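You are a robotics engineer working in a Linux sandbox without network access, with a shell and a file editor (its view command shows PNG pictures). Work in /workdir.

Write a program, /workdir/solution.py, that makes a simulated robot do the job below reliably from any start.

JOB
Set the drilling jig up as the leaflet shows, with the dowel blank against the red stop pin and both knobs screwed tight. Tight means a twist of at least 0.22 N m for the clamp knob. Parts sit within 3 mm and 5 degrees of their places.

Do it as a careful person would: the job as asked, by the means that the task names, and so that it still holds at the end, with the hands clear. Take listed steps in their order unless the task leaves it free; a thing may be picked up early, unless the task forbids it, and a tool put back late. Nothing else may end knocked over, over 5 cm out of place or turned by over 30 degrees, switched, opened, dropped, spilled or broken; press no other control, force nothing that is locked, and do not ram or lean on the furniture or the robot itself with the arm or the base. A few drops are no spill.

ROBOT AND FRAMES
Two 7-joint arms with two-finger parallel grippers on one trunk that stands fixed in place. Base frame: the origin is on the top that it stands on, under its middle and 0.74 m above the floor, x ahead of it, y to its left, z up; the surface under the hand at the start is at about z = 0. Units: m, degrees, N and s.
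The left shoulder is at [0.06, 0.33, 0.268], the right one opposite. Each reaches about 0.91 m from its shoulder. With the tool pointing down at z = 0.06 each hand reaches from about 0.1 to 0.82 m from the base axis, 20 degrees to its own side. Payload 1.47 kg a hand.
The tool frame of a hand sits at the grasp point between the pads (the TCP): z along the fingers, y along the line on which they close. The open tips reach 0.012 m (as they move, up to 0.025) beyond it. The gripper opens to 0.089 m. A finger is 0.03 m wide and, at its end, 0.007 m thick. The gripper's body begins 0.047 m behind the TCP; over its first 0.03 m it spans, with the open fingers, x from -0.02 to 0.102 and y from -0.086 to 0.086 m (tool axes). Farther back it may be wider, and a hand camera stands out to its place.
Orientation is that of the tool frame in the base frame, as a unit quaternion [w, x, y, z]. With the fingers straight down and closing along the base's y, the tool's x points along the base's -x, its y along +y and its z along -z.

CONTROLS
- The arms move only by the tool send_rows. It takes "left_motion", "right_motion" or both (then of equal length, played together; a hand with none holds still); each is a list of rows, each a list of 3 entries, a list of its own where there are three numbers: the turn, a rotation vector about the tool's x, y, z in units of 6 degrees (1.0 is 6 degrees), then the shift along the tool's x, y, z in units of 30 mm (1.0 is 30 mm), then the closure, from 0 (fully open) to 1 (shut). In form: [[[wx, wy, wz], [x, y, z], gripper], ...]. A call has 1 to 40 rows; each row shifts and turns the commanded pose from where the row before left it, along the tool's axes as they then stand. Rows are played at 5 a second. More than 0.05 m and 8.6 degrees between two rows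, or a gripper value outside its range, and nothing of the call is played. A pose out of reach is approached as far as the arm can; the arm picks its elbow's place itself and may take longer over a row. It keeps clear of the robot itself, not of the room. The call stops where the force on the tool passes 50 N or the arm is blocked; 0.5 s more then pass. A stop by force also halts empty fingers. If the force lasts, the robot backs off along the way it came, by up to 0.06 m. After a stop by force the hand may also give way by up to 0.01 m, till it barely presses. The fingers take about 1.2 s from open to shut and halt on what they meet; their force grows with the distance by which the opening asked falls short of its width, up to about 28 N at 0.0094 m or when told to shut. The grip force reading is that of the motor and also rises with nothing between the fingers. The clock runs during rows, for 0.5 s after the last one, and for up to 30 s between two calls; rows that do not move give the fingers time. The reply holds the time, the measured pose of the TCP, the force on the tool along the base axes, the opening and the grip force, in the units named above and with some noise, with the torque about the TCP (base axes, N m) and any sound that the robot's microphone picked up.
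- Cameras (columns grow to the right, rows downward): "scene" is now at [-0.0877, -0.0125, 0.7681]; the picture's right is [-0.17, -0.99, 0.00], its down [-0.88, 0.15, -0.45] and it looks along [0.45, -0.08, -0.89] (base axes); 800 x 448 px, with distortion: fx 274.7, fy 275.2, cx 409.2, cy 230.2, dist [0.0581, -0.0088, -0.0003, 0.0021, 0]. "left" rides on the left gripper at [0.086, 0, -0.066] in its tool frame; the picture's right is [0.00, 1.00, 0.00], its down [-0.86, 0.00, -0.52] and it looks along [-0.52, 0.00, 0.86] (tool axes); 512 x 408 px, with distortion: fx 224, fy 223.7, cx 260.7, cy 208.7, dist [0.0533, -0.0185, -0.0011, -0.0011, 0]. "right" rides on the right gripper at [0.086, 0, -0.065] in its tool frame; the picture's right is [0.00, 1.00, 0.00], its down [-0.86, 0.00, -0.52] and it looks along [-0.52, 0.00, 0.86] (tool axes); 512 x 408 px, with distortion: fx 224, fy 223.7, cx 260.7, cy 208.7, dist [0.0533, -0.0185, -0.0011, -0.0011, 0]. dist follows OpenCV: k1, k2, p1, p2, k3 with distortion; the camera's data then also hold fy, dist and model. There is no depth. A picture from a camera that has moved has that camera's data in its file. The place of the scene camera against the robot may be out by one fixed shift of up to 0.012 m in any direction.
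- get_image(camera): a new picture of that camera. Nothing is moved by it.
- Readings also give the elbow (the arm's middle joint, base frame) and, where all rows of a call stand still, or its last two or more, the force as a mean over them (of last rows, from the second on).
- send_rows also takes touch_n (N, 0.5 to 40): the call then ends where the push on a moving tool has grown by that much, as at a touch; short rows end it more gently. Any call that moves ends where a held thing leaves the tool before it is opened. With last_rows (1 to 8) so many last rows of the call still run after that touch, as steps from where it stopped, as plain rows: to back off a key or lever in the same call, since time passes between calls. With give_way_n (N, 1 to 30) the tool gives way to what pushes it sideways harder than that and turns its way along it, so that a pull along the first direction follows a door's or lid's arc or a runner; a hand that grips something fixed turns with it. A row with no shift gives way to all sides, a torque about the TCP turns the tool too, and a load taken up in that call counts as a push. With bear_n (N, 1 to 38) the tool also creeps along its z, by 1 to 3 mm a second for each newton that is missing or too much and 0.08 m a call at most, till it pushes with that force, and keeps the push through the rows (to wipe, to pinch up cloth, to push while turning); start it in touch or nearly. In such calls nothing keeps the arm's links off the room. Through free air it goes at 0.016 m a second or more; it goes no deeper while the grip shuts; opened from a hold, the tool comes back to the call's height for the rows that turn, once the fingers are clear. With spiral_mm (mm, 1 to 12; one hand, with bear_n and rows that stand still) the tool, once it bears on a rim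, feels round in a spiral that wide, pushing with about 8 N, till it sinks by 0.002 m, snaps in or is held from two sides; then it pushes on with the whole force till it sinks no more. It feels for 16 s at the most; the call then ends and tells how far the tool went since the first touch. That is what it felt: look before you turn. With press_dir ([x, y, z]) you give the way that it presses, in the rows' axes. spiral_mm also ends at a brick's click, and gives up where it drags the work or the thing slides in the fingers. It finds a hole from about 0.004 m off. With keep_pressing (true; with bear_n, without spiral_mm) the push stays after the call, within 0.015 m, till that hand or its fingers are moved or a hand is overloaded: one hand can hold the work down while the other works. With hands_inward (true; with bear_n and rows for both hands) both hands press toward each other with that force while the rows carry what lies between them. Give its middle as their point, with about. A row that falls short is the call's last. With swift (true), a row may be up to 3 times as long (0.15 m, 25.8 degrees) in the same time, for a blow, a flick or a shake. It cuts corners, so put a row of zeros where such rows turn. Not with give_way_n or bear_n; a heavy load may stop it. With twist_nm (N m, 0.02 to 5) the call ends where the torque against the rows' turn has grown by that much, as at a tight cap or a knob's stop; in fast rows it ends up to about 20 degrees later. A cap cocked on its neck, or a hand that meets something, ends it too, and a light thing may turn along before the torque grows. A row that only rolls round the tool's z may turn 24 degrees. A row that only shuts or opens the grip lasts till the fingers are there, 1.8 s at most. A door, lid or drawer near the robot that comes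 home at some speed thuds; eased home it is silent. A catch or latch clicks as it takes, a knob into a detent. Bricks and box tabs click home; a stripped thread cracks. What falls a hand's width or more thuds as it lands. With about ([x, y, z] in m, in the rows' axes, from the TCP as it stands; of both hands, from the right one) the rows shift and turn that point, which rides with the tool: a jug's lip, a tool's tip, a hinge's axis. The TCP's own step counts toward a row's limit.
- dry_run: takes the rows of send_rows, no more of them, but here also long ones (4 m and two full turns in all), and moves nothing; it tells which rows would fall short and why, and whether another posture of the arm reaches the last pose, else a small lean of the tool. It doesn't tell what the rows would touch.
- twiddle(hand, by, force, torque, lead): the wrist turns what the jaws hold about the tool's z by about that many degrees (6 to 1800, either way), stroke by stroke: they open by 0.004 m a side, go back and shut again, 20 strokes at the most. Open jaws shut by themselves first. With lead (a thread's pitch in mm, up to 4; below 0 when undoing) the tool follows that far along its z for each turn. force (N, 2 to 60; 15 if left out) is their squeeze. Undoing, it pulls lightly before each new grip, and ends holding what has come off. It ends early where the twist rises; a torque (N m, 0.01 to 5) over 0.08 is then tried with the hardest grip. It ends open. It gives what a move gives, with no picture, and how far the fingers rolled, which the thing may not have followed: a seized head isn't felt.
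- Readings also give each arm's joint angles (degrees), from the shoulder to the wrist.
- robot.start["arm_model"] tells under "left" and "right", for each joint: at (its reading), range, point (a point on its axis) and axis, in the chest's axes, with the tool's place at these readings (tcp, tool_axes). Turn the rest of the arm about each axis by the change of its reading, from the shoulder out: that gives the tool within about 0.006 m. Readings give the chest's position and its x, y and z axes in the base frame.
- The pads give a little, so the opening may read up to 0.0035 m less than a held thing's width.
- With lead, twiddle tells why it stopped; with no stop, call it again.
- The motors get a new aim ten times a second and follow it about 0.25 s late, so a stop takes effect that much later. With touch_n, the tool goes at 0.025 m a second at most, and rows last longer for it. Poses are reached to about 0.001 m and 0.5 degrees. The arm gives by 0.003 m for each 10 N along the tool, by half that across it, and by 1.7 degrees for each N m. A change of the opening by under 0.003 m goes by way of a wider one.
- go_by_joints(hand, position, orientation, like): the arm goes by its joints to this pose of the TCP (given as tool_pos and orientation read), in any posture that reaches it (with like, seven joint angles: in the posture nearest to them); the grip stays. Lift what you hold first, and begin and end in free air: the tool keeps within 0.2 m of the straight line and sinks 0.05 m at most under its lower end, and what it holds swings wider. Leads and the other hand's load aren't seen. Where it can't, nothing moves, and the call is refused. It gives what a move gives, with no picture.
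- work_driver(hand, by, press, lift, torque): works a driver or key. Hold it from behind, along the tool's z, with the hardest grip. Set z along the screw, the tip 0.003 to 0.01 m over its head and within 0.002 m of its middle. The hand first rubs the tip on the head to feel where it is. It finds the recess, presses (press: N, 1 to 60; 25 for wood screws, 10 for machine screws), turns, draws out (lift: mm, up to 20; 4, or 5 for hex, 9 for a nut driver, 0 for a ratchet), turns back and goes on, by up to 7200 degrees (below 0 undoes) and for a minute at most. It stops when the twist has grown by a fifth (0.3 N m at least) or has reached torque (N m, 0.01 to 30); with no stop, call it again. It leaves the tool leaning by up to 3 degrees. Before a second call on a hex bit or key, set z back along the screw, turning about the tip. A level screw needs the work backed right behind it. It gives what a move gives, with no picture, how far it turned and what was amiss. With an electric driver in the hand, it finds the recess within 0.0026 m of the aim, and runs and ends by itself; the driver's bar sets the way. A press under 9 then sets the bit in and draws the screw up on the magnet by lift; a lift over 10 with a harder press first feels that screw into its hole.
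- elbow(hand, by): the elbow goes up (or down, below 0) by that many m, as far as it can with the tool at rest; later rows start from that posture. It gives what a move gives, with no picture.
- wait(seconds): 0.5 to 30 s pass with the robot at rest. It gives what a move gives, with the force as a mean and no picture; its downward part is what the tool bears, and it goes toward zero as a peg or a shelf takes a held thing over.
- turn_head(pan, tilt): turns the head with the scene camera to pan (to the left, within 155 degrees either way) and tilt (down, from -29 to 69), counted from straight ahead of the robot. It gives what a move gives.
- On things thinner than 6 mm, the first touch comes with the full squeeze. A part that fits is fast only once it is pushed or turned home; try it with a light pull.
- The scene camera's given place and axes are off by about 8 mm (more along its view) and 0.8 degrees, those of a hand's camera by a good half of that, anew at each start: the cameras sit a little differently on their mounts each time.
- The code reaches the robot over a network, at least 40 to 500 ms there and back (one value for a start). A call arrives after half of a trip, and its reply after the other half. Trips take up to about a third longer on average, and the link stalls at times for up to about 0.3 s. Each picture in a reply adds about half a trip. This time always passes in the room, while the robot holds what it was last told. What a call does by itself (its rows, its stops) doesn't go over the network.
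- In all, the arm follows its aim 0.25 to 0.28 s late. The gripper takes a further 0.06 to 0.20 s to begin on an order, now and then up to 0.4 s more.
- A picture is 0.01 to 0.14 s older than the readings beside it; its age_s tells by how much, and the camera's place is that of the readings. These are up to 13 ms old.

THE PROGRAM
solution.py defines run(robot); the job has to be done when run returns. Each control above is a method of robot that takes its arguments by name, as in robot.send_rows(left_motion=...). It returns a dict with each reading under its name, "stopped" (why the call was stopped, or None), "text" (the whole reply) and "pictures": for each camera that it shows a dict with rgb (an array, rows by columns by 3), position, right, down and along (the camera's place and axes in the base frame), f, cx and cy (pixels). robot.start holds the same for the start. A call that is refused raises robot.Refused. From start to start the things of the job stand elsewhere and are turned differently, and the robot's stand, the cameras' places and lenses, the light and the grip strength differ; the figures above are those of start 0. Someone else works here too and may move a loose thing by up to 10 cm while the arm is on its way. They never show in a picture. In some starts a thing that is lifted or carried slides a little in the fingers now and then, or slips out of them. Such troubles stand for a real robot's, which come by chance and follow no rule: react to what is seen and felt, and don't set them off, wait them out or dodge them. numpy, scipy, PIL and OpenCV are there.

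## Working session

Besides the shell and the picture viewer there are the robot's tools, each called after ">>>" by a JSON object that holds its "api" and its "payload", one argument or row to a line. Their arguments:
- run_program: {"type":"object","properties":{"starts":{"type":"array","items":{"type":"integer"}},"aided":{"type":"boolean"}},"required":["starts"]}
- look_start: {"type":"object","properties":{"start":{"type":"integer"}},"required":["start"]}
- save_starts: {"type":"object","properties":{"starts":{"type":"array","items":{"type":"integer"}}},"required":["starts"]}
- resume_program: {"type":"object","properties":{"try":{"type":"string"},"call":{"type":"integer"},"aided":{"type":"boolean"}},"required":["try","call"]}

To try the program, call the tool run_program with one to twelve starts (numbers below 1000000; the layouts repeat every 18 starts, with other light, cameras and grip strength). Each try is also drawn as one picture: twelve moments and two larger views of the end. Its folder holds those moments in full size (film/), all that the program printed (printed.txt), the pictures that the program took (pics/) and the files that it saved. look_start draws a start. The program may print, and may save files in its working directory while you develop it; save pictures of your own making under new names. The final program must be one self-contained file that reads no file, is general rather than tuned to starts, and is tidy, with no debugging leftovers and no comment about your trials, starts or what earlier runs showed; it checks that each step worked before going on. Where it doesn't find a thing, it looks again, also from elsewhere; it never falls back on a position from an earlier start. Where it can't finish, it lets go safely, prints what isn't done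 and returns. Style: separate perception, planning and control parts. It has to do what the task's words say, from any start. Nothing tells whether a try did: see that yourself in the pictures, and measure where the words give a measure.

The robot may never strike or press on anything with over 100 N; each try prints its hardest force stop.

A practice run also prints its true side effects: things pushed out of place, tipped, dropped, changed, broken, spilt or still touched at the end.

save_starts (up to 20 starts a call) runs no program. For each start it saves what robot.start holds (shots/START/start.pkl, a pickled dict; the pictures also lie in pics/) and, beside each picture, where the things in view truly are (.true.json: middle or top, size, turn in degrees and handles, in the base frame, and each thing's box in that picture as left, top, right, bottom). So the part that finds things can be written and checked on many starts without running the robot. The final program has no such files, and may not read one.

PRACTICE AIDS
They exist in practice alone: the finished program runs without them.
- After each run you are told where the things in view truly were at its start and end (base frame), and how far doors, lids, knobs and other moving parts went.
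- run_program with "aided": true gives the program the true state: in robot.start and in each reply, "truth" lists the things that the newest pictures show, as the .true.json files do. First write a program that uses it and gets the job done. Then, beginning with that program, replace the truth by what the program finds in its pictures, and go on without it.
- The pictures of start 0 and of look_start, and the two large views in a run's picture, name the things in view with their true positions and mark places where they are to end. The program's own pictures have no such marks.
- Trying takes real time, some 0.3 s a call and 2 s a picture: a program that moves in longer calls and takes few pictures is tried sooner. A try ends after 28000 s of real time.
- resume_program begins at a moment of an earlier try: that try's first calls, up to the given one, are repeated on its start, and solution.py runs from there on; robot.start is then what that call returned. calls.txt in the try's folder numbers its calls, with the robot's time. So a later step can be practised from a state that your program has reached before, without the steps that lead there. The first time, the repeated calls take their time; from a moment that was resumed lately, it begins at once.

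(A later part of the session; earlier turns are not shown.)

```bash
cd /workdir; cat src/e_fit.py src/f_find.py
```

```text
def fit_edges(views, shape, place, spread, reaches, blockers=()):
    """The values, starting from zero, for which place(values, view) lays the shape's edges on those of the pictures.

    spread is how far each value is expected to stray; the edges are sought within each of the reaches (px) in turn.
    """
    spread = np.maximum(spread, 1e-7)
    values = np.zeros(len(spread))
    for reach in reaches:
        matches = []
        for view in views:
            points, pixels, normals = view.edges(shape, place(values, view), blockers)
            if len(points):
                offsets, distinct = view.nearest_edges(pixels, normals, reach)
                matches.append((view, points, pixels + offsets[:, None] * normals, normals, distinct))
        if not matches:
            break

        def misses(trial):
            return np.concatenate([np.sum((view.pixels(carry(place(trial, view), points)) - found) * normals, 1)
                                   for view, points, found, normals, _ in matches])

        miss = misses(values)
        slopes = np.stack([(misses(values + 0.01 * step) - miss) / 0.01 for step in np.diag(spread)], 1)
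        trust = np.concatenate([match[4] for match in matches])
        change = np.zeros(len(spread))
        for scale in (1.0, 0.6, 0.4, 0.3, 0.3):
            weights = trust / (1 + ((miss + slopes @ change) / (scale * reach)) ** 2) ** 2
            change = -np.linalg.solve(slopes.T @ (weights[:, None] * slopes) + np.eye(len(spread)),
                                      slopes.T @ (weights * miss) + values / spread)
        values = values + change * spread
    return values


def agreement(views, shape, frame, blockers=(), slack=1.5):
    """How well the pictures show the shape at this pose: near 0 for chance, near 1 where all its edges are there."""
    scores = []
    for view in views:
        _, pixels, normals = view.edges(shape, frame, blockers)
        if len(pixels):
            offsets, _ = view.nearest_edges(pixels, normals, slack)
            edginess = view.edginess(pixels + offsets[:, None] * normals, normals, 0.8)
            scores.extend(edginess * np.exp(-(offsets / slack) ** 2))
    return float(np.sum(scores) / max(len(scores), 0.5 * len(shape.points)))


def search(views, shape, frames, reach, step, blockers=(), keep=3, axes=np.eye(3)[:2]):
    """The poses that best match the pictures among the frames, each slid over a grid along two axes."""
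    ticks = np.arange(-round(reach / step), round(reach / step) + 1) * step
    shifts = np.stack(np.meshgrid(ticks, ticks), -1).reshape(-1, 2) @ axes
    found = []
    for frame in frames:
        total, count = np.zeros(len(shifts)), 0
        for view in views:
            points, _, normals = view.edges(shape, frame, blockers)
            some = slice(None, None, len(shape.points) // 150 + 1)
            if len(points):
                distance = np.linalg.norm(frame[:3, 3] - view.eye[:3, 3])
                blur = float(np.clip(round(step * view.camera.focal[0] / distance) / 2, 1, 4))
                pixels = view.pixels(carry(frame, points[some]) + shifts[:, None])
                total += view.edginess(pixels, normals[some], blur).sum(1)
                count += pixels.shape[1]
        scores = total.reshape(len(ticks), -1) / (count + 20)
        peaks = np.flatnonzero(scores == ndimage.maximum_filter(scores, 3))
        found += [(scores.flat[peak], frame, shifts[peak]) for peak in peaks]
    return [shifted(frame, shift) for _, frame, shift in sorted(found, key=lambda item: -item[0])[:keep]]


def refine(views, shape, frame, spread, blockers=(), reaches=(4, 3, 2, 1.5), axes=np.eye(3)):
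    """The pose near the frame that fits the pictures best, and its agreement.

    spread is how far it may stray along, and then about, the axes.
    """
    def place(values, _=None):
        return pose(frame[:3, 3] + values[:3] @ axes, Rotation.from_rotvec(values[3:] @ axes).as_matrix() @ frame[:3, :3])

    best = place(fit_edges(views, shape, place, spread, reaches, blockers))
    return best, agreement(views, shape, best, blockers)


def has_colour(tones, colour):
    red, yellow = tones[..., 0], tones[..., 1]
    (least_red, most_red), (least_yellow, most_yellow) = COLOURS[colour]
    return (red > least_red) & (red < most_red) & (yellow > least_yellow) & (yellow < most_yellow)


COLOURS = {"brown": ((0.15, 0.45), (0.07, 0.4)), "pale wood": ((-0.06, 0.26), (0.07, 0.42)),
           "teal": ((-2, -0.2), (-0.3, 0.2)), "red": ((0.5, 3), (-0.2, 0.5)), "grey": ((-0.1, 0.12), (-0.1, 0.14))}


def cue(view, colour):
    """Where the picture may show a thing of this colour; on the grey table, grey things show by their edges."""
    coloured = has_colour(view.tones, colour).astype(np.float32)
    if colour != "grey":
        return coloured
    slope = ndimage.gaussian_gradient_magnitude(view.tones[..., 2], 0.8)
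    inserts_filled = cv2.erode(cv2.dilate(coloured, np.ones((11, 11))), np.ones((13, 13)))
    return inserts_filled * np.clip(slope / 0.04 - 0.3, 0, 1)


def mosaic(views, grid, value, blockers=(), unseen=0.0):
    """For each point of the grid, the mean of value(view, points) over the views that show it."""
    points = grid.reshape(-1, 3)
    total, count = np.full(len(points), 1e-3 * unseen), np.full(len(points), 1e-3)
    for view in views:
        seen = view.shows(points, blockers)
        total[seen] += value(view, points[seen])
        count += seen
    return (total / count).reshape(grid.shape[:2])


def peaks(scores, grid, apart, count):
    """The grid's cells with the highest scores above zero, each one a distance apart from the better ones."""
    scores, found = scores.copy(), []
    while len(found) < count and scores.max() > 0:
        found.append(np.unravel_index(scores.argmax(), scores.shape))
        scores[np.linalg.norm(grid - grid[found[-1]], axis=2) < apart] = 0
    return found


def footprint_filter(shape, frame, step):
    """Weights on a level grid that reward the shape's footprint, and count a margin round it against it."""
    corners = [carry(frame, solid)[:, :2] - frame[:2, 3] for solid in shape.hulls]
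    half = int((np.abs(np.vstack(corners)).max() + 12 * MM) / step) + 1
    inside = np.zeros((2 * half + 1,) * 2, np.uint8)
    for solid in corners:
        cv2.fillConvexPoly(inside, cv2.convexHull(np.int32(16 * (solid[:, ::-1] / step + half))), 1, shift=4)
    beyond = ndimage.distance_transform_edt(1 - inside) * step
    margin = (beyond > 4 * MM) & (beyond <= 12 * MM)
    return np.float32(inside / inside.sum() - 0.6 * margin / margin.sum())


def turn_step(shape):
    """The turn that moves the shape's farthest corner by a few millimetres."""
    return min(6 * MM / np.linalg.norm(shape.corners - shape.corners.mean(0), axis=1).max(), 15 * DEG)


def period_of(kind, frame):
    """The turn about the vertical that leaves a part in this pose looking the same."""
    return kind.period * DEG if abs(frame[2, 2]) > 0.99 else 2 * np.pi


def spots(views, kind, rest, area, count, blockers=()):
    """The likeliest poses of a part in an area, going by its colour and footprint; rest gives its height and tilt."""
    step = 3 * MM
    grid = table_grid(*area, step, carry(rest, np.array(kind.marks) * MM)[:, 2].mean())
    cues = {view: cue(view, kind.colour) for view in views}
    share = np.float32(mosaic(views, grid, lambda view, points: sample(cues[view], view.pixels(points)), blockers))
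    frames = [upright(yaw=yaw) @ rest for yaw in np.arange(0, period_of(kind, rest) + 1e-3, turn_step(kind.shape))]
    scores = np.array([cv2.filter2D(share, -1, footprint_filter(kind.shape, frame, step)) for frame in frames])
    return [shifted(frames[scores[:, row, column].argmax()], grid[row, column] * (1, 1, 0))
            for row, column in peaks(scores.max(0) - 0.04, grid, 0.02, count)]


def likeness(views, kind, frame, blockers=()):
    """How well the pictures show the part at this pose, in its edges and in its colour (0 to 1)."""
    marks = carry(frame, np.array(kind.marks) * MM)
    tones = np.vstack([sample(view.tones, view.pixels(marks))[view.shows(marks, blockers)] for view in views])
    coloured = np.mean(has_colour(tones, kind.colour)) if len(tones) else 0.0
    return agreement(views, kind.shape, frame, blockers) * min(0.3 + 1.4 * coloured, 1)


def nearest_views(views, points, blockers):
    """The few views that show the points best."""
    merits = {view: view.shows(points, blockers).mean() / np.linalg.norm(view.eye[:3, 3] - points.mean(0))
              for view in views}
    return sorted((view for view in views if merits[view] > 0), key=merits.get)[-4:]


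def pinpoint(views, kind, guess, reach, swing, blockers=()):
    """The part's pose within reach and swing of a guess that has its height and tilt, and how like it the pictures are."""
    views = nearest_views(views, carry(guess, np.array(kind.marks) * MM), blockers)
    if not views:
        return guess, 0.0
    swing, step = min(swing, period_of(kind, guess) / 2), turn_step(kind.shape)
    turns = np.arange(-round(swing / step), round(swing / step) + 1) * step
    frames = [pose(guess[:3, 3], rot_z(turn) @ guess[:3, :3]) for turn in turns]
    grain = np.clip(min(np.linalg.norm(view.eye[:3, 3] - guess[:3, 3]) for view in views) / 100, 1.5 * MM, 3 * MM)
    fits = [refine(views, kind.shape, frame, [3 * MM, 3 * MM, 0, 0, 0, min(swing, 0.1)], blockers, (3, 2, 1.5, 1.5))[0]
            for frame in search(views, kind.shape, frames, reach, grain, blockers)]
    fits = [(frame, likeness(views, kind, frame, blockers)) for frame in fits]
    return max(fits, key=lambda fit: fit[1], default=(guess, 0.0))


def find_in_hand(view, kind, guess, blockers):
    """The pose of a held part, which may have slid or swung between the pads, and how like it the picture is."""
    axes, pads = view.tool[:3, :3].T, carry(view.tool, (0, 0, 0.012))
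    frames = [pose(pads) @ nudge(np.r_[0, 0, 0, swing * DEG * axes[1]]) @ pose(-pads) @ guess
              for swing in range(-24, 25, 4)]
    spread = [1.5 * MM, 0.3 * MM, 1.5 * MM, 0.002, 0.02, 0.002]
    fits = []
    for frame in [guess] + search([view], kind.shape, frames, 0.012, 1.5 * MM, blockers, 4, axes[::2]):
        frame = refine([view], kind.shape, frame, spread, blockers, (4, 3, 2, 1.5, 1.5), axes)[0]
        fits.append((frame, likeness([view], kind, frame, blockers)))
    dbg('   in hand', *[fmt(inverse(guess) @ f) + ' %.2f' % s for f, s in fits[:3]])  #dbg
    best = max(fits, key=lambda fit: fit[1])
    return best if best[1] > fits[0][1] + (0.15 if fits[0][1] > 0.3 else 0.05) else fits[0]


def find_seated(views, kind, seat, blockers):
    """The pose of a part that has been put in its seat, and how like it the pictures are."""
    frame = pinpoint(views, kind, seat, 0.002, np.pi if kind is KNOB else 0, blockers)[0]
    frame = refine(views, kind.shape, frame, [2 * MM] * 3 + [0.03] * 3, blockers)[0]
    return frame, likeness(views, kind, frame, blockers)


def find_anyhow(views, kind, rests, area, blockers):
    """The pose of a part that lies in the area in one of these rests, or None.

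    The fit that accounts for the most edges wins, since the outline alone may suit several rests.
    """
    def evidence(frame, score):
        edges = sum(len(view.edges(kind.shape, frame, blockers)[0]) for view in views)
        return edges * (score - 0.3) * (1.2 if tilt_of(frame) < 5 * DEG else 1)

    fits = [fit for rest in rests for fit in find_parts(views, kind, rest, area, blockers)[:1]]
    dbg(' spot', kind.name, *[fmt(f) + ' %.2f %.0f' % (s, evidence(f, s)) for f, s in fits if s > 0.3])  #dbg
    return max((fit for fit in fits if fit[1] > kind.sure), key=lambda fit: evidence(*fit), default=(None, 0))


def find_parts(views, kind, rest, area, blockers=()):
    """The places in the area that look like the part, as poses and likenesses, the best first."""
    guesses = spots(views, kind, rest, area, 36 if kind.colour == "grey" else 8, blockers)
    swing = (6 if kind is DOWEL else 60) * DEG
    fits, found = [pinpoint(views, kind, guess, 0.015, swing, blockers) for guess in guesses], []
    for frame, score in sorted(fits, key=lambda fit: -fit[1]):
        if all(separation(frame, other)[0] > 0.02 for other, _ in found):
            found.append((frame, score))
    return found


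def find_wall(views, base, blockers):
    """The y of the table's edge to the right of the jig and its leaflet, where the wall begins."""
    grid = table_grid((0.1, 0.6), (-1.1, min(base[1, 3] - 0.26, -0.42)), 2 * MM)[::3, ::-1]

    def change(view, points):
        pixels = view.pixels(points)
        along = view.pixels(points + (MM, 0, 0)) - pixels
        return view.contrast(pixels, along[:, ::-1] * (1, -1) / np.linalg.norm(along, axis=1, keepdims=True))

    edges = []
    for view in views:
        changes = mosaic([view], grid, change, blockers, unseen=-1)
        lines = [y for y, line in zip(grid[0, :, 1], changes.T)
                 if np.sum(line >= 0) > 25 and np.percentile(line[line >= 0], 35) > 4]
        edges += lines[:1]
    dbg('   wall', np.array(edges) / MM)  #dbg
    return float(np.median(edges)) if edges else None


def find_leaflets(views):
    """The leaflets that stand at the back of the table: each shows as a long step from its grey to paper white."""
    step = 4 * MM
    grid = table_grid((0.25, 0.7), (-1.0, 1.0), step)

    def rises(view, points):
        table, paper = (sample(view.tones, view.pixels(points + (x * MM, 0, 0))) for x in (-9, 9))
        return (paper[:, 2] - table[:, 2] > 0.15) & has_colour(paper, "grey")

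    foot = ndimage.maximum_filter1d(mosaic(views, grid, rises, unseen=0.3), 3, 0)
    inner, outer = (ndimage.uniform_filter1d(foot, round(width / step), 1) for width in (0.42, 0.54))
    scores = ndimage.gaussian_filter(2 * inner - 0.54 / 0.42 * outer, 1.5)
    found = [pose(grid[cell]) for cell in peaks(scores - 0.35, grid, 0.42, 2)]
    dbg('   leaflets', [fmt(f)[:13] for f in found], [scores.flat[np.linalg.norm(grid - f[:3, 3], axis=2).argmin()].round(2) for f in found])  #dbg
    return [refine(views, LEAFLET, frame, [4 * MM, 10 * MM, 0, 0, 0, 0.02], reaches=(8, 6, 4, 3))[0] for frame in found]


def find_base(views):
    """The jig's base, to a centimetre or so."""
    guesses = []
    for spot in spots(views, JIG, np.eye(4), ((0.0, 0.7), (-0.7, 0.5)), 1):
        for end in (0, 180):
            frames = [spot @ upright(yaw=(end + turn) * DEG) for turn in range(-15, 16, 3)]
            guesses += search(views, BASE, frames, 0.06, 0.006)
    best, most = None, 0.4
    for guess in guesses:
        fits = [refine([view], BASE, guess, [0.01] * 3 + [0.005, 0.005, 0.03], reaches=(6, 4, 3, 2)) for view in views]
        frame, score = max(fits, key=lambda fit: fit[1])
        if score > most:
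            best, most = upright(*frame[:2, 3], 0, yaw_of(frame)), score
    dbg('   base', best is not None and fmt(best), round(most, 2))  #dbg
    return best


def calibrate(views, base, base_known):
    """Sets the mount of the views' camera so that all of them see the base at one place, which is returned."""
    camera, corners = views[0].camera, BASE.corners[::5]
    sightings = []
    for view in views:
        guesses = search([view], BASE, [base @ upright(yaw=yaw * DEG) for yaw in (-2, 0, 2)], 0.024, 0.003)
        fits = [refine([view], BASE, guess, [0.005] * 3 + [0.01] * 3, reaches=(6, 4, 3, 2, 1.5)) for guess in guesses]
        frame, score = max(fits, key=lambda fit: fit[1], default=(base, 0))
        dbg('   sighting', fmt(frame), round(score, 2))  #dbg
        if score > 0.35 and len(view.edges(BASE, frame)[0]) > 0.25 * len(BASE.points):
            sightings.append((view, inverse(view.eye) @ frame))
    if len(sightings) < 3:
        return None
    spread = np.array([4 * MM] * 3 + [0.7 * DEG] * 3 + [1e-5 if base_known else 0.02] * 3)

    def moved_base(values):
        return base @ upright(values[6], values[7], 0, values[8])

    def misses(values):
        gaps = [carry(view.eye @ nudge(values[:6]) @ seen, corners) - carry(moved_base(values), corners)
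                for view, seen in sightings]
        return np.r_[np.ravel(gaps) / MM, values / spread]

    values = least_squares(misses, np.zeros(9), loss="soft_l1", x_scale=spread).x
    camera.mount, base = camera.mount @ nudge(values[:6]), moved_base(values)
    dbg('   handeye', values[:3] / MM, values[3:6] / DEG, fmt(base))  #dbg
    views = [view for view, _ in sightings]
    values = fit_edges(views, BASE, lambda trial, view: view.eye @ inverse(view.eye @ nudge(trial[:6])) @ moved_base(trial),
                       spread, (3, 2, 1.5, 1.5))
    camera.mount, base = camera.mount @ nudge(values[:6]), moved_base(values)
    dbg('   joint', values[:3] / MM, values[3:6] / DEG, fmt(base), [round(agreement([v], BASE, base), 2) for v in views])  #dbg
    return base if agreement(views, BASE, base) > 0.4 else None
```

```bash
cd /workdir; cat src/g_kin.py src/h_plan.py
```

```text
# ======================================================================================================================
# Planning
# ======================================================================================================================

def hand_balls(gap):
    """Balls (x, y, z, radius) that fill the hand at this opening, in the tool's frame."""
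    half, tip = gap / 2 / MM, tip_reach(gap) / MM
    side = [(x, half + 3.5, tip - 4, 4) for x in (-11, -4, 4, 11)] + [(x, half + 3.5, tip, 0) for x in (-15, 15)]
    side += [(x, half + 6.5, tip - back, 7) for x in (-8, 0, 8) for back in (14, 24, 34)]
    side += [(0, half + 6, tip - 48, 14), (0, 44 + 0.68 * half, tip - 78, 13), (0, 26 + 0.84 * half, tip - 63, 11)]
    side += [(0, 33, -68, 21), (0, 25, -95, 30), (0, 16, -130, 38), (0, 42, -172, 14)]
    middle = [(0, 0, -68, 21), (-47, 0, -92, 18), (-47, 0, -114, 18), (92, 0, -80, 21), (60, 0, -105, 12),
              (0, 0, -180, 41), (0, 0, -220, 43), (0, 0, -255, 45)]
    return np.array(side + [(x, -y, z, r) for x, y, z, r in side] + middle) * MM


def moved_balls(balls, origin, axes):
    centres = origin[..., None, :] + balls[:, :3] @ np.swapaxes(axes, -1, -2)
    return np.concatenate([centres, np.broadcast_to(balls[:, 3:], centres.shape[:-1] + (1,))], -1)


def ball_gaps(balls, others):
    """The free distance from each ball to the nearest of the others."""
    squares = (np.sum(balls[..., :3] ** 2, -1)[..., None] + np.sum(others[..., None, :, :3] ** 2, -1)
               - 2 * balls[..., :3] @ np.swapaxes(others[..., :3], -1, -2))
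    return np.min(np.sqrt(np.maximum(squares, 0)) - others[..., None, :, 3], -1) - balls[..., 3]


class ArmModel:
    """The kinematics of one arm, with its joints' axes alternately along and across the links, and its bulk."""

    def __init__(self, model, chest):
        frame, points, axes = np.eye(4), [], []
        for axis, point, reading in zip(np.array(model["axis"]), np.array(model["point"]), model["at"]):
            points.append(carry(frame, point))
            axes.append(frame[:3, :3] @ axis)
            frame = frame @ pose(point) @ nudge(np.r_[0, 0, 0, -axis * reading * DEG]) @ pose(-point)
        in_plane = np.array([1.0, 0.0, 1.0])
        self.signs = np.sign(np.sum(axes, 1))
        self.shoulder = points[0] + chest
        self.upper_arm = (points[3] - points[0]) * in_plane
        self.forearm = (points[5] - points[3]) * in_plane
        self.hand = (carry(frame, model["tcp"]) - points[5]) * in_plane
        self.tool_axes = np.round(frame[:3, :3] @ np.transpose(model["tool_axes"]))
        self.clockwise = self.signs[6] * self.tool_axes[2, 2]
        self.limits = np.array(model["range"]) * DEG
        self.column = COLUMN_BALLS + np.r_[self.shoulder[:2], 0, 0]
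        self.fixed_balls = np.vstack([self.column, np.r_[self.shoulder, UPPER_ARM_BALLS[0, 3]]])

    def links(self, joints):
        """The origins and axes of shoulder, elbow, wrist and tool, for one posture or many."""
        q = np.moveaxis(np.asarray(joints) * self.signs, -1, 0)
        at_shoulder = rot_z(q[0]) @ rot_y(q[1])
        above_elbow = at_shoulder @ rot_z(q[2])
        at_elbow = above_elbow @ rot_y(q[3])
        at_wrist = at_elbow @ rot_z(q[4])
        beyond_wrist = at_wrist @ rot_y(q[5])
        elbow = self.shoulder + above_elbow @ self.upper_arm
        wrist = elbow + at_elbow @ self.forearm
        return [(self.shoulder + 0 * elbow, at_shoulder), (elbow, at_elbow), (wrist, at_wrist),
                (wrist + beyond_wrist @ self.hand, beyond_wrist @ rot_z(q[6]) @ self.tool_axes)]

    def tool(self, joints):
        return pose(*self.links(joints)[-1])

    def balls(self, joints, on_tool):
        """The balls that fill the arm, from the shoulder out, and then the given ones that ride on its tool."""
        groups = [UPPER_ARM_BALLS, ELBOW_BALLS, WRIST_BALLS, on_tool]
        return np.concatenate([moved_balls(group, *link) for link, group in zip(self.links(joints), groups)], -2)

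    def margins(self, joints):
        return np.minimum(joints - self.limits[:, 0], self.limits[:, 1] - joints)

    def postures(self, tool, step=10 * DEG):
        """The joint angles that reach a tool pose, for angles of the last joint a step apart."""
        heading = np.arctan2(*(tool[:3, 3] - self.shoulder)[1::-1])
        across = rot_z(heading)[:, 1] @ tool[:3, :3] @ self.tool_axes.T
        q7 = wrap(np.arctan2(across[0], across[1]) + np.arange(0, 2 * np.pi, step))
        beyond_wrist = tool[:3, :3] @ self.tool_axes.T @ rot_z(-q7)
        span = tool[:3, 3] - beyond_wrist @ self.hand - self.shoulder
        length = np.linalg.norm(span, axis=1)
        upper, fore = np.linalg.norm(self.upper_arm), np.linalg.norm(self.forearm)
        bend = (length ** 2 - upper ** 2 - fore ** 2) / (2 * upper * fore)
        q4 = np.arccos(np.clip(bend, -1, 1)) + np.arctan2(*self.upper_arm[::2]) - np.arctan2(*self.forearm[::2])
        folded, line = self.upper_arm + rot_y(q4) @ self.forearm, span / length[:, None]
        elbow_up = (rot_z(np.arctan2(line[:, 1], line[:, 0]))
                    @ rot_y(np.arccos(line[:, 2]) - np.arctan2(folded[:, 0], folded[:, 2])))
        # The elbow swings round the line from shoulder to wrist until the forearm is square to the sixth axis.
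        forearm, sixth = (elbow_up @ rot_y(q4))[..., 2], beyond_wrist[..., 1]
        fixed = np.sum(forearm * line, 1) * np.sum(line * sixth, 1)
        cosine, sine = np.sum(forearm * sixth, 1) - fixed, np.sum(np.cross(line, forearm) * sixth, 1)
        swing = -fixed / (np.hypot(cosine, sine) + 1e-12)
        solvable = (np.abs(bend) < 1) & (np.abs(swing) < 1)
        found = []
        for side, lean in itertools.product((1, -1), repeat=2):
            angle = np.arctan2(sine, cosine) + side * np.arccos(np.clip(swing, -1, 1))
            a = Rotation.from_rotvec(line * angle[:, None]).as_matrix() @ elbow_up
            b = np.swapaxes(a @ rot_y(q4), 1, 2) @ beyond_wrist
            joints = self.signs * np.c_[
                np.arctan2(lean * a[:, 1, 2], lean * a[:, 0, 2]), lean * np.arccos(np.clip(a[:, 2, 2], -1, 1)),
                np.arctan2(lean * a[:, 2, 1], -lean * a[:, 2, 0]), q4,
                np.arctan2(-b[:, 0, 1], b[:, 1, 1]), np.arctan2(-b[:, 2, 0], b[:, 2, 2]), q7]
            found.append(joints[solvable & np.all(self.margins(joints) > 0, 1)])
        return np.vstack(found)


COLUMN_BALLS = MM * np.array([(0, 0, 0, 66), (0, 0, 40, 64), (0, 0, 75, 64), (0, 0, 100, 58), (0, 0, 130, 53), (0, 0, 170, 53),
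                              (0, 0, 215, 53)])
UPPER_ARM_BALLS = MM * np.array([(0, 0, 0, 52), (0, 75, 0, 55), (0, 70, 60, 52), (0, 25, 115, 52), (0, 0, 180, 48),
                                 (0, 0, 235, 48)])
ELBOW_BALLS = MM * np.array([(0, 40, 0, 52), (0, -10, 0, 52), (0, -68, 0, 48), (-40, -68, 40, 45), (-77, -62, 80, 45),
                             (-77, -10, 90, 48), (-77, 0, 150, 46), (-77, 0, 205, 45)])
WRIST_BALLS = MM * np.array([(0, 0, -90, 45), (0, 45, -55, 42), (0, 62, 0, 44), (0, 0, 0, 45)])

FIRST_WRIST_BALL = len(UPPER_ARM_BALLS) + len(ELBOW_BALLS)


def solids_of(shape, frame, margin):
    """The shape's convex solids at this pose, grown by a margin, each as the normals and offsets of its faces."""
    return [(normals @ frame[:3, :3].T, offsets + normals @ frame[:3, :3].T @ frame[:3, 3] + margin)
            for normals, offsets in shape.solids]


def behind(normal, offset):
    """The solid that fills everything behind a plane."""
    return np.array([normal], float), np.array([offset])


class Obstacles:
    def __init__(self, solids):
        self.normals, self.offsets = (np.concatenate(column) for column in zip(*solids))
        self.firsts = np.cumsum([0] + [len(offsets) for _, offsets in solids[:-1]])

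    def distances(self, points):
        """At least how far each point is from the nearest solid."""
        return np.maximum.reduceat(points @ self.normals.T - self.offsets, self.firsts, -1).min(-1)


class Planner:
    """Chooses postures and ways for one arm among convex solids and the balls that fill the other arm."""

    def __init__(self, arm, solids, other_arm):
        self.arm, self.obstacles, self.other_arm = arm, Obstacles(solids), other_arm

    def gaps(self, balls):
        """The free distance round each ball; the bigger ones are less sure of their place."""
        room = self.obstacles.distances(balls[..., :3]) - balls[..., 3]
        unsure = np.interp(balls[..., 3], [0.015, 0.045], [0, 0.01])
        return np.minimum(room - unsure, ball_gaps(balls, self.other_arm) - 0.02)

    def clearance(self, joints, on_tool):
        """The free distance round each ball of the arm, from the room and from the arm's own first links."""
        balls = self.arm.balls(joints, on_tool)
        gaps, outer = self.gaps(balls), balls[..., FIRST_WRIST_BALL:, :]
        own = np.minimum(ball_gaps(outer, self.arm.column), ball_gaps(outer, balls[..., :len(UPPER_ARM_BALLS), :]))
        gaps[..., FIRST_WRIST_BALL:] = np.minimum(gaps[..., FIRST_WRIST_BALL:], own - 0.02)
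        return gaps

    def strain(self, joints):
        """How awkward postures are: near a joint's end, with the elbow swung aside, or with it close to something."""
        cramped = np.maximum(1 - self.arm.margins(joints) / EASY_MARGINS, 0)
        shoulder, elbow, wrist, _ = (origin for origin, _ in self.arm.links(joints))
        sideways = np.cross(wrist - shoulder, UP)
        swing = np.sum((elbow - shoulder) * sideways, -1) / (np.linalg.norm(sideways, axis=-1) + 1e-6)
        room = self.clearance(joints, np.zeros((0, 4)))[..., 2:].min(-1)
        return (6 * np.sum(cramped ** 2, -1) + 8 * np.abs(swing) + 10 * np.maximum(0.4 - elbow[..., 2], 0)
                + 0.4 * np.abs(joints[..., 2]) + 0.25 * np.abs(joints[..., 4]) + 30 * np.maximum(0.04 - room, 0))

    def stance(self, tools, on_tool, near=None):
        """The cost and the postures of the easiest way for the tool to pass through nearby poses, or None."""
        spare = min(self.gaps(moved_balls(on_tool, tool[:3, 3], tool[:3, :3])).min() for tool in tools)
        if spare < 0:
            return None
        costs, chains = None, []
        for tool in tools:
            joints = self.arm.postures(tool, 5 * DEG)
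            joints = joints[self.arm.margins(joints).min(1) > 4 * DEG]
            joints = joints[self.clearance(joints, on_tool[on_tool[:, 3] > 0.01]).min(1) > 0]
            if not len(joints):
                return None
            strain = self.strain(joints) / len(tools)
            if costs is None:
                costs, chains = strain + (0 if near is None else effort(joints, near)), joints[:, None]
            else:
                steps = np.abs(joints[:, None] - chains[:, -1]).max(2)
                total = costs + np.where(steps < 40 * DEG, 0.5 * steps, np.inf)
                costs = total.min(1) + strain
                chains = np.concatenate([chains[total.argmin(1)], joints[:, None]], 1)
        cost = costs.min() + 200 * max(0.006 - spare, 0)
        return (cost, chains[costs.argmin()]) if np.isfinite(cost) else None

    def rolls(self, joints, on_tool):
        """The postures through which the last joint alone can roll the tool clockwise, for one stroke at a knob."""
        postures = joints + np.outer(np.arange(0, 121, 10) * DEG, np.eye(7)[6]) * self.arm.clockwise
        free = (self.clearance(postures, on_tool).min(1) > 0) & (self.arm.margins(postures)[:, 6] > 22 * DEG)
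        return postures[:np.argmin(np.r_[free, False])]

    def raised(self, joints):
        """The nearest posture with the tool somewhat higher."""
        postures = self.arm.postures(shifted(self.arm.tool(joints), 0.07 * UP), 5 * DEG)
        return min(postures, key=lambda posture: effort(posture, joints), default=joints)

    def route(self, start, goal, on_tool):
        """Postures that lead from start to goal in straight lines of the joints, or None."""
        pinched = [np.minimum(self.clearance(end, on_tool) - 2 * MM, 0) for end in (start, goal)]

        def free(first, last):
            joints = np.linspace(first, last, int(effort(first, last) / 0.012) + 2)
            allowed = [(effort(joints, end) < 0.25)[:, None] * depth for end, depth in zip((start, goal), pinched)]
            return np.all(self.clearance(joints, on_tool) >= np.minimum(*allowed))

        trees = [[[end], [end, above]] if free(end, above := self.raised(end)) else [[end]] for end in (start, goal)]
        way = next((out + back[::-1] for out in trees[0] for back in trees[1] if free(out[-1], back[-1])), None)
        chance = np.random.default_rng(0)
        for attempt in range(0 if way else 1200):
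            grown, other = trees[attempt % 2], trees[1 - attempt % 2]
            wish = start + chance.random() * (goal - start) + chance.normal(size=7) * min(0.1 + attempt / 200, 1.2)
            wish = np.clip(wish, self.arm.limits[:, 0] + 6 * DEG, self.arm.limits[:, 1] - 6 * DEG)
            branch = min(grown, key=lambda branch: effort(branch[-1], wish))
            tip = branch[-1] + (wish - branch[-1]) * min(1, chance.uniform(0.1, 0.5) / effort(wish, branch[-1]))
            if free(branch[-1], tip):
                grown.append(branch + [tip])
                facing = min(other, key=lambda branch: effort(branch[-1], tip))
                if free(tip, facing[-1]):
                    way = (grown[-1] + facing[::-1])[::-1 if attempt % 2 else 1]
                    break
        if way is None:
            return None
        kept = [0]
        while kept[-1] < len(way) - 1:
            kept.append(next(index for index in range(len(way) - 1, kept[-1], -1)
                             if index == kept[-1] + 1 or free(way[kept[-1]], way[index])))
        return [way[index] for index in kept[1:]]


EASY_MARGINS = DEG * np.array([25, 20, 25, 16, 30, 20, 45])
SWEEP = np.array([0.45, 0.45, 0.3, 0.4, 0.2, 0.25, 0.08])


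def effort(joints, others):
    """About how far the arm sweeps between postures."""
    return np.abs(joints - others) @ SWEEP


class Room:
    """What is known of the table: the wall beside it, the leaflets, the jig, the parts and their holders."""

    def __init__(self):
        self.wall, self.base, self.leaflets, self.holders, self.parts = None, None, [], {}, kit()
        self.doubt = 12 * MM

    @property
    def back(self):
        return min([frame[0, 3] + 0.193 for frame in self.leaflets], default=0.55)

    @property
    def area(self):
        return (0.0, self.back), (self.wall, self.base[1, 3] + 0.5)

    def seat(self, part):
        return self.base @ pose(np.array(part.seat) * MM)

    def over_jig(self, point, margin=0.0):
        return bool(np.all(np.abs(carry(inverse(self.base), point)[:2]) < BASE.corners.max(0)[:2] + margin))

    def hover(self, frame):
        """The height to which a part is lifted from this pose, and from which it is lowered to it."""
        return 0.122 if self.over_jig(frame[:3, 3]) else PASSING_HEIGHT + 0.012

    def free_spots(self, part):
        """Poses on the table in which the part has room round it, those nearest to it and easiest to reach first."""
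        grid = table_grid((0.18, 0.5), (self.wall + 0.08, self.base[1, 3] + 0.28), 0.02, 0.01).reshape(-1, 3)
        spots = [pose(point * (1, 1, 0), self.base[:3, :3]) for point in grid]
        outline = np.array([carry(spot, part.kind.shape.corners * (1, 1, 0) + 0.01 * UP) for spot in spots])
        room = Obstacles(self.solids(part)[1:]).distances(outline).min(1)
        columns = np.linalg.norm(np.abs(grid[:, :2]) - (0.06, 0.33), axis=1)
        costs = (np.linalg.norm(grid - (part.frame[:3, 3] + self.base[:3, 3]) / 2, axis=1)
                 + 3 * np.maximum(0.27 - columns, 0) + 8 * np.maximum(0.055 - room, 0))
        scores = np.where(room > 0.025, 1 / costs, 0)[None]
        return [spots[cell[1]] for cell in peaks(scores, grid[None], 0.06, 8)]

    def fixtures(self):
        return [(STAND, np.eye(4)), (BASE, self.base)] + [(LEAFLET, frame) for frame in self.leaflets]

    def things(self, but=None):
        return self.fixtures() + [(part.kind.shape, part.frame) for part in self.parts
                                  if part.frame is not None and part is not but]

    def solids(self, but=None, passing=False):
        """All that the arm must keep clear of; in passing, it keeps above whatever else may lie on the table."""
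        solids = [behind(UP, PASSING_HEIGHT if passing else 0.0), behind((0, 1, 0), self.wall + 2 * MM + self.doubt),
                  behind((-1, 0, 0), 8 * MM + self.doubt - self.back)]
        for shape, frame in self.things(but) + list(self.holders.values()):
            margin = {LEAFLET: 4 * MM + self.doubt, STAND: 7 * MM}.get(shape, 0.5 * MM)
            solids += solids_of(shape, frame, margin + (8 * MM if passing else 0))
        return solids


PASSING_HEIGHT = 0.066


def load_balls(shape, grip):
    """Points all over a held thing, as balls in the tool's frame."""
    points = carry(grip, np.vstack([shape.corners[::2], shape.points[::6]] + [rod[0] for rod in shape.rods]))
    return np.c_[points, np.zeros(len(points))]


def viewpoints(point, height, heading):
    """Poses of the tool at this height from which its camera looks down on the point, each with a cost."""
    for turn, slant in itertools.product((0, -20, 20, -40, 40), (15, 0, 28, 38)):
        yaw, ahead = (heading + turn) * DEG, (height + 0.066) * np.tan(slant * DEG) - 0.086
        yield hanging(np.r_[point[:2], height] + ahead * rot_z(yaw)[:, 0], yaw), abs(turn) / 30 + abs(slant - 15) / 20


def waiting_postures(planner):
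    """Easy postures in which an arm waits high on its own side, and the strain of each."""
    arm, found = planner.arm, []
    for bearing, reach, height in itertools.product(range(-20, 91, 15), (0.17, 0.25), (0.34, 0.44)):
        yaw = np.sign(arm.shoulder[1]) * bearing * DEG
        found.append(arm.postures(hanging(arm.shoulder * (1, 1, 0) + reach * rot_z(yaw)[:, 0] + height * UP, yaw)))
    joints = np.vstack(found)
    joints = joints[(arm.margins(joints).min(1) > 10 * DEG) & (np.abs(joints[:, 4]) < 90 * DEG)]
    joints = joints[planner.clearance(joints, hand_balls(FULL_GAP)).min(1) > 5 * MM]
    return joints, planner.strain(joints)


def turns_of(period):
    """The turns about its z axis that bring a part with this period into a like pose."""
    return [upright(yaw=yaw * DEG) for yaw in range(0, 360, period or 15)]


def lowest(shape, frame):
    return carry(frame, shape.corners)[:, 2].min()


def grip_for(pinch, lean, floors):
    """The part's pose in a tool that leans so far about its closing axis and takes the deepest hold it can, or None.

    Each floor is a direction in the part's frame, and the height along it below which the fingertips may not reach.
    """
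    axes = hanging((0, 0, 0), pinch.heading * DEG)[:3, :3] @ rot_y(lean * DEG)
    holds = []
    for aside in np.array([0, -5, 5, -10, 10]) * MM:
        middle = np.array(pinch.contact) * MM + aside * axes[:, 0]
        depth = min([0.014] + [(middle @ up - 0.015 * abs(axes[:, 0] @ up) - height) / -(axes[:, 2] @ up)
                               for up, height in floors])
        holds.append((depth - 0.22 * abs(aside), middle + (depth - tip_reach(pinch.width * MM)) * axes[:, 2]))
    merit, position = max(holds, key=lambda hold: hold[0])
    return inverse(pose(position, axes)) if merit > -2 * MM else None


@dataclass
class Stand:
    """How an arm holds a part at one place: the part's pose, and the arm's postures above it and at it."""
    cost: float
    frame: np.ndarray
    postures: np.ndarray
    opening: float
    stroke: float = 0.0  # how far the tool can roll there


@dataclass
class Transfer:
    """One way to move a part."""
    cost: float
    side: str
    width: float
    grip: np.ndarray
    start: Stand
    goal: Stand
    to_seat: bool

    def holds(self):
        """The hand and the pose of its tool at either end."""
        return [(self.side, stand.frame @ inverse(self.grip)) for stand in (self.start, self.goal)]


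class Mover:
    """Plans how the arms bring one part to its seat: at once, or by way of a free spot on the table."""

    def __init__(self, room, part, arms, joints, balked):
        self.room, self.part, self.kind, self.joints, self.balked = room, part, part.kind, joints, balked
        solids = room.solids(part)
        self.planners = {side: Planner(arms[side], solids, arms[other].fixed_balls)
                         for side, other in itertools.permutations(arms)}

    def stand(self, side, frames, grip, width, near):
        """The easiest way to hold the part at one of its like poses, or None."""
        options = []
        for frame in frames:
            tool = frame @ inverse(grip)
            rise = max(self.room.hover(frame) - lowest(self.kind.shape, frame), 0.03)
            balks = sum(side == who and distance < 0.02 and angle < 25 * DEG
                        for who, (distance, angle) in ((who, separation(tool, at)) for who, at in self.balked))
            for spare in (0.012, 0.006):
                opening = min(width + spare, FULL_GAP)
                if stance := self.planners[side].stance([shifted(tool, rise * UP), tool], hand_balls(opening), near):
                    options.append(Stand(stance[0] + (0.012 - spare) * 200 + 2 * balks, frame, stance[1], opening))
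                    break
        return min(options, key=lambda option: option.cost, default=None)

    def stand_to_turn(self, side, frames, grip, width, near):
        """The same for a knob on its stud, where the tool also needs room to roll."""
        options = []
        for stand in filter(None, (self.stand(side, [frame], grip, width, near) for frame in frames)):
            rolls = self.planners[side].rolls(stand.postures[1], hand_balls(width + 0.009))
            if len(rolls) > 4:
                stand.stroke = abs(rolls[-1, 6] - rolls[0, 6])
                stand.cost += 120 * DEG / stand.stroke - 1
                stand.postures = np.vstack([stand.postures, rolls[4::4]])
                options.append(stand)
        return min(options, key=lambda option: option.cost, default=None)

    def turning(self):
        """The easiest way to take hold of a knob that is on its stud, or None."""
        pinch, options = self.kind.pinches[0], []
        grip, width = grip_for(pinch, 0, [(UP, pinch.floor * MM)]), pinch.width * MM
        for side in self.planners:
            if stand := self.stand_to_turn(side, self.seats(), grip, width, self.joints[side]):
                options.append(Transfer(stand.cost, side, width, grip, stand, stand, True))
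        return min(options, key=lambda option: option.cost, default=None)

    def seats(self):
        return [self.room.seat(self.part) @ turn for turn in turns_of(0 if self.kind is KNOB else self.kind.period)]

    def transfers(self, start, goals, leans, to_seat):
        """The ways to take the part from a pose to one of the goals, with the tool leaning on it by these angles."""
        for side, pinch, lean in itertools.product(self.planners, self.kind.pinches, leans):
            axes = hanging((0, 0, 0), pinch.heading * DEG)[:3, :3] @ rot_y(lean * DEG)
            starts, ends = ([frame for frame in frames if abs(frame[2, :3] @ axes[:, 1]) < 0.3
                             and frame[2, :3] @ axes[:, 2] < -np.cos(63 * DEG)]
                            for frames in ([start @ turn for turn in turns_of(self.kind.period)], goals))
            if not (starts and ends):
                continue
            floors = [(up, (self.kind.shape.corners @ up).min() + 1.3 * MM) for up in (starts[0][2, :3], ends[0][2, :3])]
            grip, width = grip_for(pinch, lean, floors + [(UP, pinch.floor * MM)] * to_seat), pinch.width * MM
            first = grip is not None and self.stand(side, starts, grip, width, self.joints[side])
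            stand = self.stand_to_turn if to_seat and self.kind is KNOB else self.stand
            last = first and stand(side, ends, grip, width, first.postures[0])
            dbg('   option', side, pinch.heading, lean, to_seat, first and round(first.cost, 1), last and round(last.cost, 1)) if first else 0  #dbg
            if last:
                cost = first.cost + last.cost + pinch.cost + min(abs(lean), 30) / 10
                yield Transfer(cost, side, width, grip, first, last, to_seat)

    def direct(self, start):
        """The easiest transfer from this pose to the seat, or None."""
        if self.kind is KNOB:
            tiers = [(0,)]
        elif tilt_of(start) > 45 * DEG:
            tiers = [(35, -35, 55, -55)] if self.kind is PIN else []
        else:
            tiers = [(0,), (15, -15), (30, -30)]
        options = []
        for leans in tiers:
            options += self.transfers(start, self.seats(), leans, True)
            if any(option.cost < EASY for option in options):
                break
        return min(options, key=lambda option: option.cost, default=None)

    def relay(self, start):
        """The easiest transfer to a free spot, from where the part is nearer to its seat, or None."""
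        tilt = tilt_of(start)
        tumbles = [(0, 0)] if tilt < 135 * DEG else self.kind.tumbles[:-1]
        leans = (0, 15, -15, 30, -30) if tilt < 45 * DEG else (35, -35, 55, -55) if tilt < 135 * DEG else (125, -125, 145, -145)
        for spot in self.room.free_spots(self.part)[:6]:
            if tilt < 45 * DEG:
                onward = self.direct(spot)
                if onward is None or onward.cost > 2 * EASY:
                    continue
            turns = turns_of(self.kind.period) if tilt < 45 * DEG else turns_of(30)
            goals = [spot @ turn @ self.kind.lying(tumble) @ flip for turn in turns for tumble in tumbles
                     for flip in turns_of(180 if any(tumble) else 360)]
            if options := list(self.transfers(start, goals, leans, False)):
                return min(options, key=lambda option: option.cost)
        return None

    def best(self):
        direct = self.direct(self.part.frame)
        if direct and direct.cost < 2 * EASY:
            return direct
        relay = self.relay(self.part.frame)
        return relay if relay and (direct is None or relay.cost + EASY < direct.cost) else direct


EASY = 7.0
```

```bash
cd /workdir; cat src/i_hand.py src/j_crew.py
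```

```text
# ======================================================================================================================
# Control
# ======================================================================================================================

class Trouble(Exception):
    """A move or a look didn't come off as planned."""


class Refusal(Trouble):
    """The robot wouldn't make a move."""


class Hand:
    """One arm with its gripper and camera. Both hands share one dictionary with the latest readings."""

    def __init__(self, robot, readings, side):
        self.robot, self.readings, self.side = robot, readings, side
        self.arm = ArmModel(readings["arm_model"][side], np.array(readings["chest position"]))
        self.camera = Camera(readings["pictures"][side], self.tool)
        self.aim, self.closure = self.tool, 0.0
        self.load, self.grip, self.width = None, None, None  # the part held, its pose in the tool's frame, its width

    def reading(self, name):
        return np.array(self.readings[f"{self.side}_{name}"], float)

    @property
    def tool(self):
        return pose(self.reading("tool_pos"), Rotation.from_quat(np.roll(self.reading("orientation"), -1)).as_matrix())

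    @property
    def joints(self):
        return self.reading("joint angles") * DEG

    @property
    def gap(self):
        return float(self.reading("finger_gap"))

    def call(self, control, **arguments):
        """Runs one of the robot's controls, and tells why it stopped early, if it did."""
        try:
            reply = getattr(self.robot, control)(**arguments)
        except self.robot.Refused as refusal:
            raise Refusal(f"the {self.side} arm refused a move: {refusal}") from None
        self.readings.update(reply)
        if self.load is not None and self.gap < self.width - 7 * MM:
            part, self.load, self.aim = self.load, None, self.tool
            part.lose(self.tool[:3, 3])
            raise Trouble(f"the {part.kind.name} slipped out of the {self.side} hand")
        return reply["stopped"]

    def send(self, rows, **options):
        """Plays rows of shift (m) and turn (rad) in the tool's axes, and keeps track of the pose they aim at."""
        motion = [[list(row[3:] / (6 * DEG)), list(row[:3] / 0.03), self.closure] for row in np.array(rows, float)]
        stopped = self.call("send_rows", **{f"{self.side}_motion": motion}, **options)
        for row in rows:
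            self.aim = self.aim @ nudge(row)
        if stopped or "bear_n" in options or separation(self.aim, self.tool)[0] > 6 * MM:
            self.aim = self.tool
        return stopped

    def rest(self, rows=2):
        self.send(np.zeros((rows, 6)))

    def rows_to(self, target, shares):
        """Rows that take the tool along the straight way to the target, through these shares of it."""
        way = inverse(self.aim) @ target
        turn = Rotation.from_matrix(way[:3, :3]).as_rotvec()
        return [(share - before) * np.r_[Rotation.from_rotvec(-before * turn).apply(way[:3, 3]), turn]
                for before, share in zip(np.r_[0, shares], shares)]

    def glide(self, target, step=0.02):
        """Moves the tool straight to the target through free air, easing in and out."""
        distance, angle = separation(self.aim, target)
        count = int(np.ceil(1.6 * max(distance / step, angle / (7 * DEG)))) + 1
        shares = (1 - np.cos(np.linspace(0, np.pi, min(count, 38) + 1)[1:])) / 2
        if stopped := self.send(self.rows_to(target, shares) + [np.zeros(6)] * 2):
            raise Trouble(f"the {self.side} hand was {stopped}")
        self.check_arrival(target)

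    def check_arrival(self, target):
        distance, angle = separation(self.tool, target)
        if distance > 4 * MM or angle > 3 * DEG:
            raise Trouble(f"the {self.side} hand fell short of its place")

    def feel(self, target, step, force):
        """Moves the tool straight toward the target by so much a row, and tells whether it touched something."""
        while True:
            count = max(int(np.ceil(separation(self.aim, target)[0] / step)), 1)
            rows = self.rows_to(target, np.arange(1, count + 1) / count) + [np.zeros(6)]
            if self.send(rows[:40], touch_n=force):
                return True
            if count < 40:
                self.check_arrival(target)
                return False

    def wiggle(self):
        """Bears down and feels round in a small spiral, until what the hand holds sinks or is held from two sides."""
        self.send(np.zeros((5, 6)), bear_n=6, spiral_mm=3, press_dir=list(-self.aim[2, :3]))

    def screw(self, point, angle, step, **options):
        """Turns the tool clockwise about the vertical through a point, and tells whether it was stopped."""
        count = int(np.ceil(angle / step - 1e-6))
        turn = upright(z=-PITCH * MM * angle / count / (2 * np.pi), yaw=-angle / count)
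        way = inverse(self.aim) @ pose(point) @ turn @ pose(-point) @ self.aim
        return self.send([np.r_[way[:3, 3], Rotation.from_matrix(way[:3, :3]).as_rotvec()]] * count + [np.zeros(6)],
                         **options)

    def roll_back(self, target):
        """Rolls the open hand back to the target, and sets it right if it has strayed."""
        angle = yaw_of(inverse(self.aim) @ target)
        count = int(abs(angle) / (22 * DEG)) + 1
        if stopped := self.send([np.r_[0, 0, 0, 0, 0, angle / count]] * count + [np.zeros(6)] * 2):
            raise Trouble(f"the {self.side} hand was {stopped}")
        distance, angle = separation(self.tool, target)
        if distance > 1.5 * MM or angle > 2 * DEG:
            self.aim = self.tool
            self.glide(target)

    def swing(self, route):
        """Goes by the joints through the postures, in legs so short that the arm can only take the planned way.

        Where the robot refuses even a very short leg, the tool goes straight over it instead.
        """
        for start, goal in zip([self.joints] + route, route):
            leg, done = 1 / np.ceil(np.max(np.abs(goal - start) / LONGEST_LEG) + 1e-9), 0.0
            while done < 0.999:
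                shares = dict.fromkeys(min(done + length * leg, 1.0) for length in (1, 0.5, 1.4, 0.75, 0.25))
                done = next((share for share in shares if self.reach(start + share * (goal - start))), None)
                if done is None:
                    done = min(shares)
                    self.glide(self.arm.tool(start + done * (goal - start)))
        self.rest()

    def reach(self, joints):
        """Goes to a nearby posture, and tells whether the robot would."""
        tool = self.arm.tool(joints)
        try:
            stopped = self.call("go_by_joints", hand=self.side, position=list(tool[:3, 3]), like=list(joints / DEG),
                                orientation=list(np.roll(Rotation.from_matrix(tool[:3, :3]).as_quat(), 1)))
        except Refusal:
            return False
        self.aim = self.tool if stopped else tool
        if stopped:
            raise Trouble(f"the {self.side} arm was {stopped}")
        return True

    def open_to(self, gap):
        closure = float(np.clip(1 - gap / FULL_GAP, 0, 1))
        if closure != self.closure:
            self.closure = closure
            self.rest()

    def shut_on(self, width):
        """Grips with all its force, and tells whether a thing of this width is between the fingers."""
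        self.open_to(width - 0.015)
        if self.reading("grasp_force") < 15:
            self.rest()
        return abs(self.gap - width + 1 * MM) < 3 * MM

    def balls(self):
        """The balls that fill the hand and what it holds, in the tool's frame."""
        held = [] if self.load is None else [load_balls(self.load.kind.shape, self.grip)]
        return np.vstack([hand_balls(self.gap), *held])

    def bulk(self, joints=None):
        """The balls that fill the whole arm, in this posture or the present one."""
        return np.vstack([self.arm.column, self.arm.balls(self.joints if joints is None else joints, self.balls())])

    def view(self, picture, other):
        """A picture of this hand's camera, with both arms where they are now."""
        links = self.bulk()[:len(COLUMN_BALLS) + FIRST_WRIST_BALL]
        return View(picture["rgb"], self.camera, self.tool, [(finger_shape(self.gap), self.tool)],
                    np.vstack([links, other.bulk()]))


LONGEST_LEG = DEG * np.array([45, 35, 45, 35, 60, 50, 200])


class Crew:
    """Both hands at work in the room: one moves while the other waits out of its way."""

    def __init__(self, robot, room):
        self.robot, self.room, self.readings = robot, room, dict(robot.start)
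        self.hands = {side: Hand(robot, self.readings, side) for side in ("right", "left")}
        self.right, self.left = self.hands.values()

    def other(self, hand):
        return self.left if hand is self.right else self.right

    def look(self, hand):
        return hand.view(self.robot.get_image(camera=hand.side)["pictures"][hand.side], self.other(hand))

    def look_from_head(self):
        picture = self.robot.get_image(camera="scene")["pictures"]["scene"]
        return View(picture["rgb"], Camera(picture, np.eye(4)), np.eye(4),
                    balls=np.vstack([hand.bulk() for hand in self.hands.values()]))

    def planner(self, hand):
        """Plans for the hand as if the other arm were out of the way."""
        return Planner(hand.arm, self.room.solids(hand.load), self.other(hand).arm.fixed_balls)

    def go(self, hand, joints):
        """Takes the arm to a posture by a free way."""
        planner = Planner(hand.arm, self.room.solids(hand.load, passing=True), self.other(hand).bulk())
        route = planner.route(hand.joints, joints, hand.balls())
        dbg(' go', hand.side, fmt(hand.arm.tool(joints)), np.round(joints / DEG), 'route', route and len(route))  #dbg
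        if route is None:
            raise Trouble(f"there is no free way for the {hand.side} arm")
        hand.swing(route)

    def make_way(self, hand, postures):
        """Has the other arm wait high on its own side, clear of the hand's way through the postures and of the jig."""
        other = self.other(hand)
        way = np.vstack([np.linspace(*leg, 4) for leg in zip([hand.joints, *postures], postures)])
        passing, working = (np.vstack([hand.arm.balls(joints, hand.balls()) for joints in some]) for some in (way, postures))
        passing = np.vstack([passing[passing[:, 3] > 0.012],
                             [(*carry(self.room.base, (x, 0, z)), 0.04) for x in (-0.1, 0.1) for z in (0.2, 0.35)]])
        joints, costs = waiting_postures(Planner(other.arm, self.room.solids(other.load), hand.bulk()))
        waiting = len(joints) and effort(joints, other.joints).min() < 0.15
        if waiting:
            joints, costs = np.vstack([joints, other.joints]), np.r_[costs, costs.min() - 1]
        best, least = None, np.inf
        for posture, cost in sorted(zip(joints, costs + effort(joints, other.joints)), key=lambda option: option[1]):
            if cost < least:
                balls = other.arm.balls(posture, hand_balls(FULL_GAP))[1:]
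                cost += 20 * max(0.12 - ball_gaps(balls[2:], passing).min(), 0)
                cost += 400 * max(0.028 - ball_gaps(balls, working).min(), 0)
                best, least = (posture, cost) if cost < least else (best, least)
        if best is None:
            raise Trouble(f"there is no room for the {other.side} arm")
        if effort(best, other.joints) > 0.01:
            self.go(other, best)

    def withdraw(self, hand):
        """Lifts the hand, and what it holds, straight up until it is above all that stands round it."""
        lowest_point = carry(hand.tool, hand.balls()[:, :3])[:, 2].min()
        if (rise := self.room.hover(hand.tool) + 0.004 - lowest_point) > 2 * MM:
            hand.glide(shifted(hand.aim, rise * UP), 0.012)

    def release(self, hand):
        part, hand.load = hand.load, None
        part.lose((hand.tool @ hand.grip)[:3, 3])
        hand.open_to(hand.width + 0.008)

    def free_hands(self):
        """Leaves both hands empty and above the things on the table; a held part is first lowered until it rests."""
        for hand in self.hands.values():
            with suppress(Trouble):
                if hand.load is not None:
                    hand.feel(shifted(hand.aim, -hand.aim[2, 3] * UP), 2 * MM, 3)
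            with suppress(Trouble):
                if hand.load is not None:
                    self.release(hand)
                elif hand.reading("grasp_force") > 5:
                    hand.open_to(hand.gap + 0.008)
                self.withdraw(hand)

    def park(self):
        """Leaves both hands empty and high on their own sides."""
        if self.room.base is not None:
            self.free_hands()
            for hand in self.hands.values():
                with suppress(Trouble):
                    self.make_way(hand, [hand.joints])

    def look_at(self, hand, point, height, heading, most=6.0):
        """A picture of the point from about this height and heading, or None if the arm can't easily take one."""
        planner, options = self.planner(hand), []
        for tool, cost in viewpoints(point, height, heading):
            if stance := planner.stance([tool], hand_balls(FULL_GAP), hand.joints):
                options.append((stance[0] + cost, stance[1][0]))
        cost, joints = min(options, key=lambda option: option[0], default=(np.inf, None))
        if cost > most:
            dbg(' no view', hand.side, point, height, heading, cost)  #dbg
            return None
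        self.make_way(hand, [joints])
        hand.open_to(FULL_GAP)
        self.go(hand, joints)
        return self.look(hand)
```

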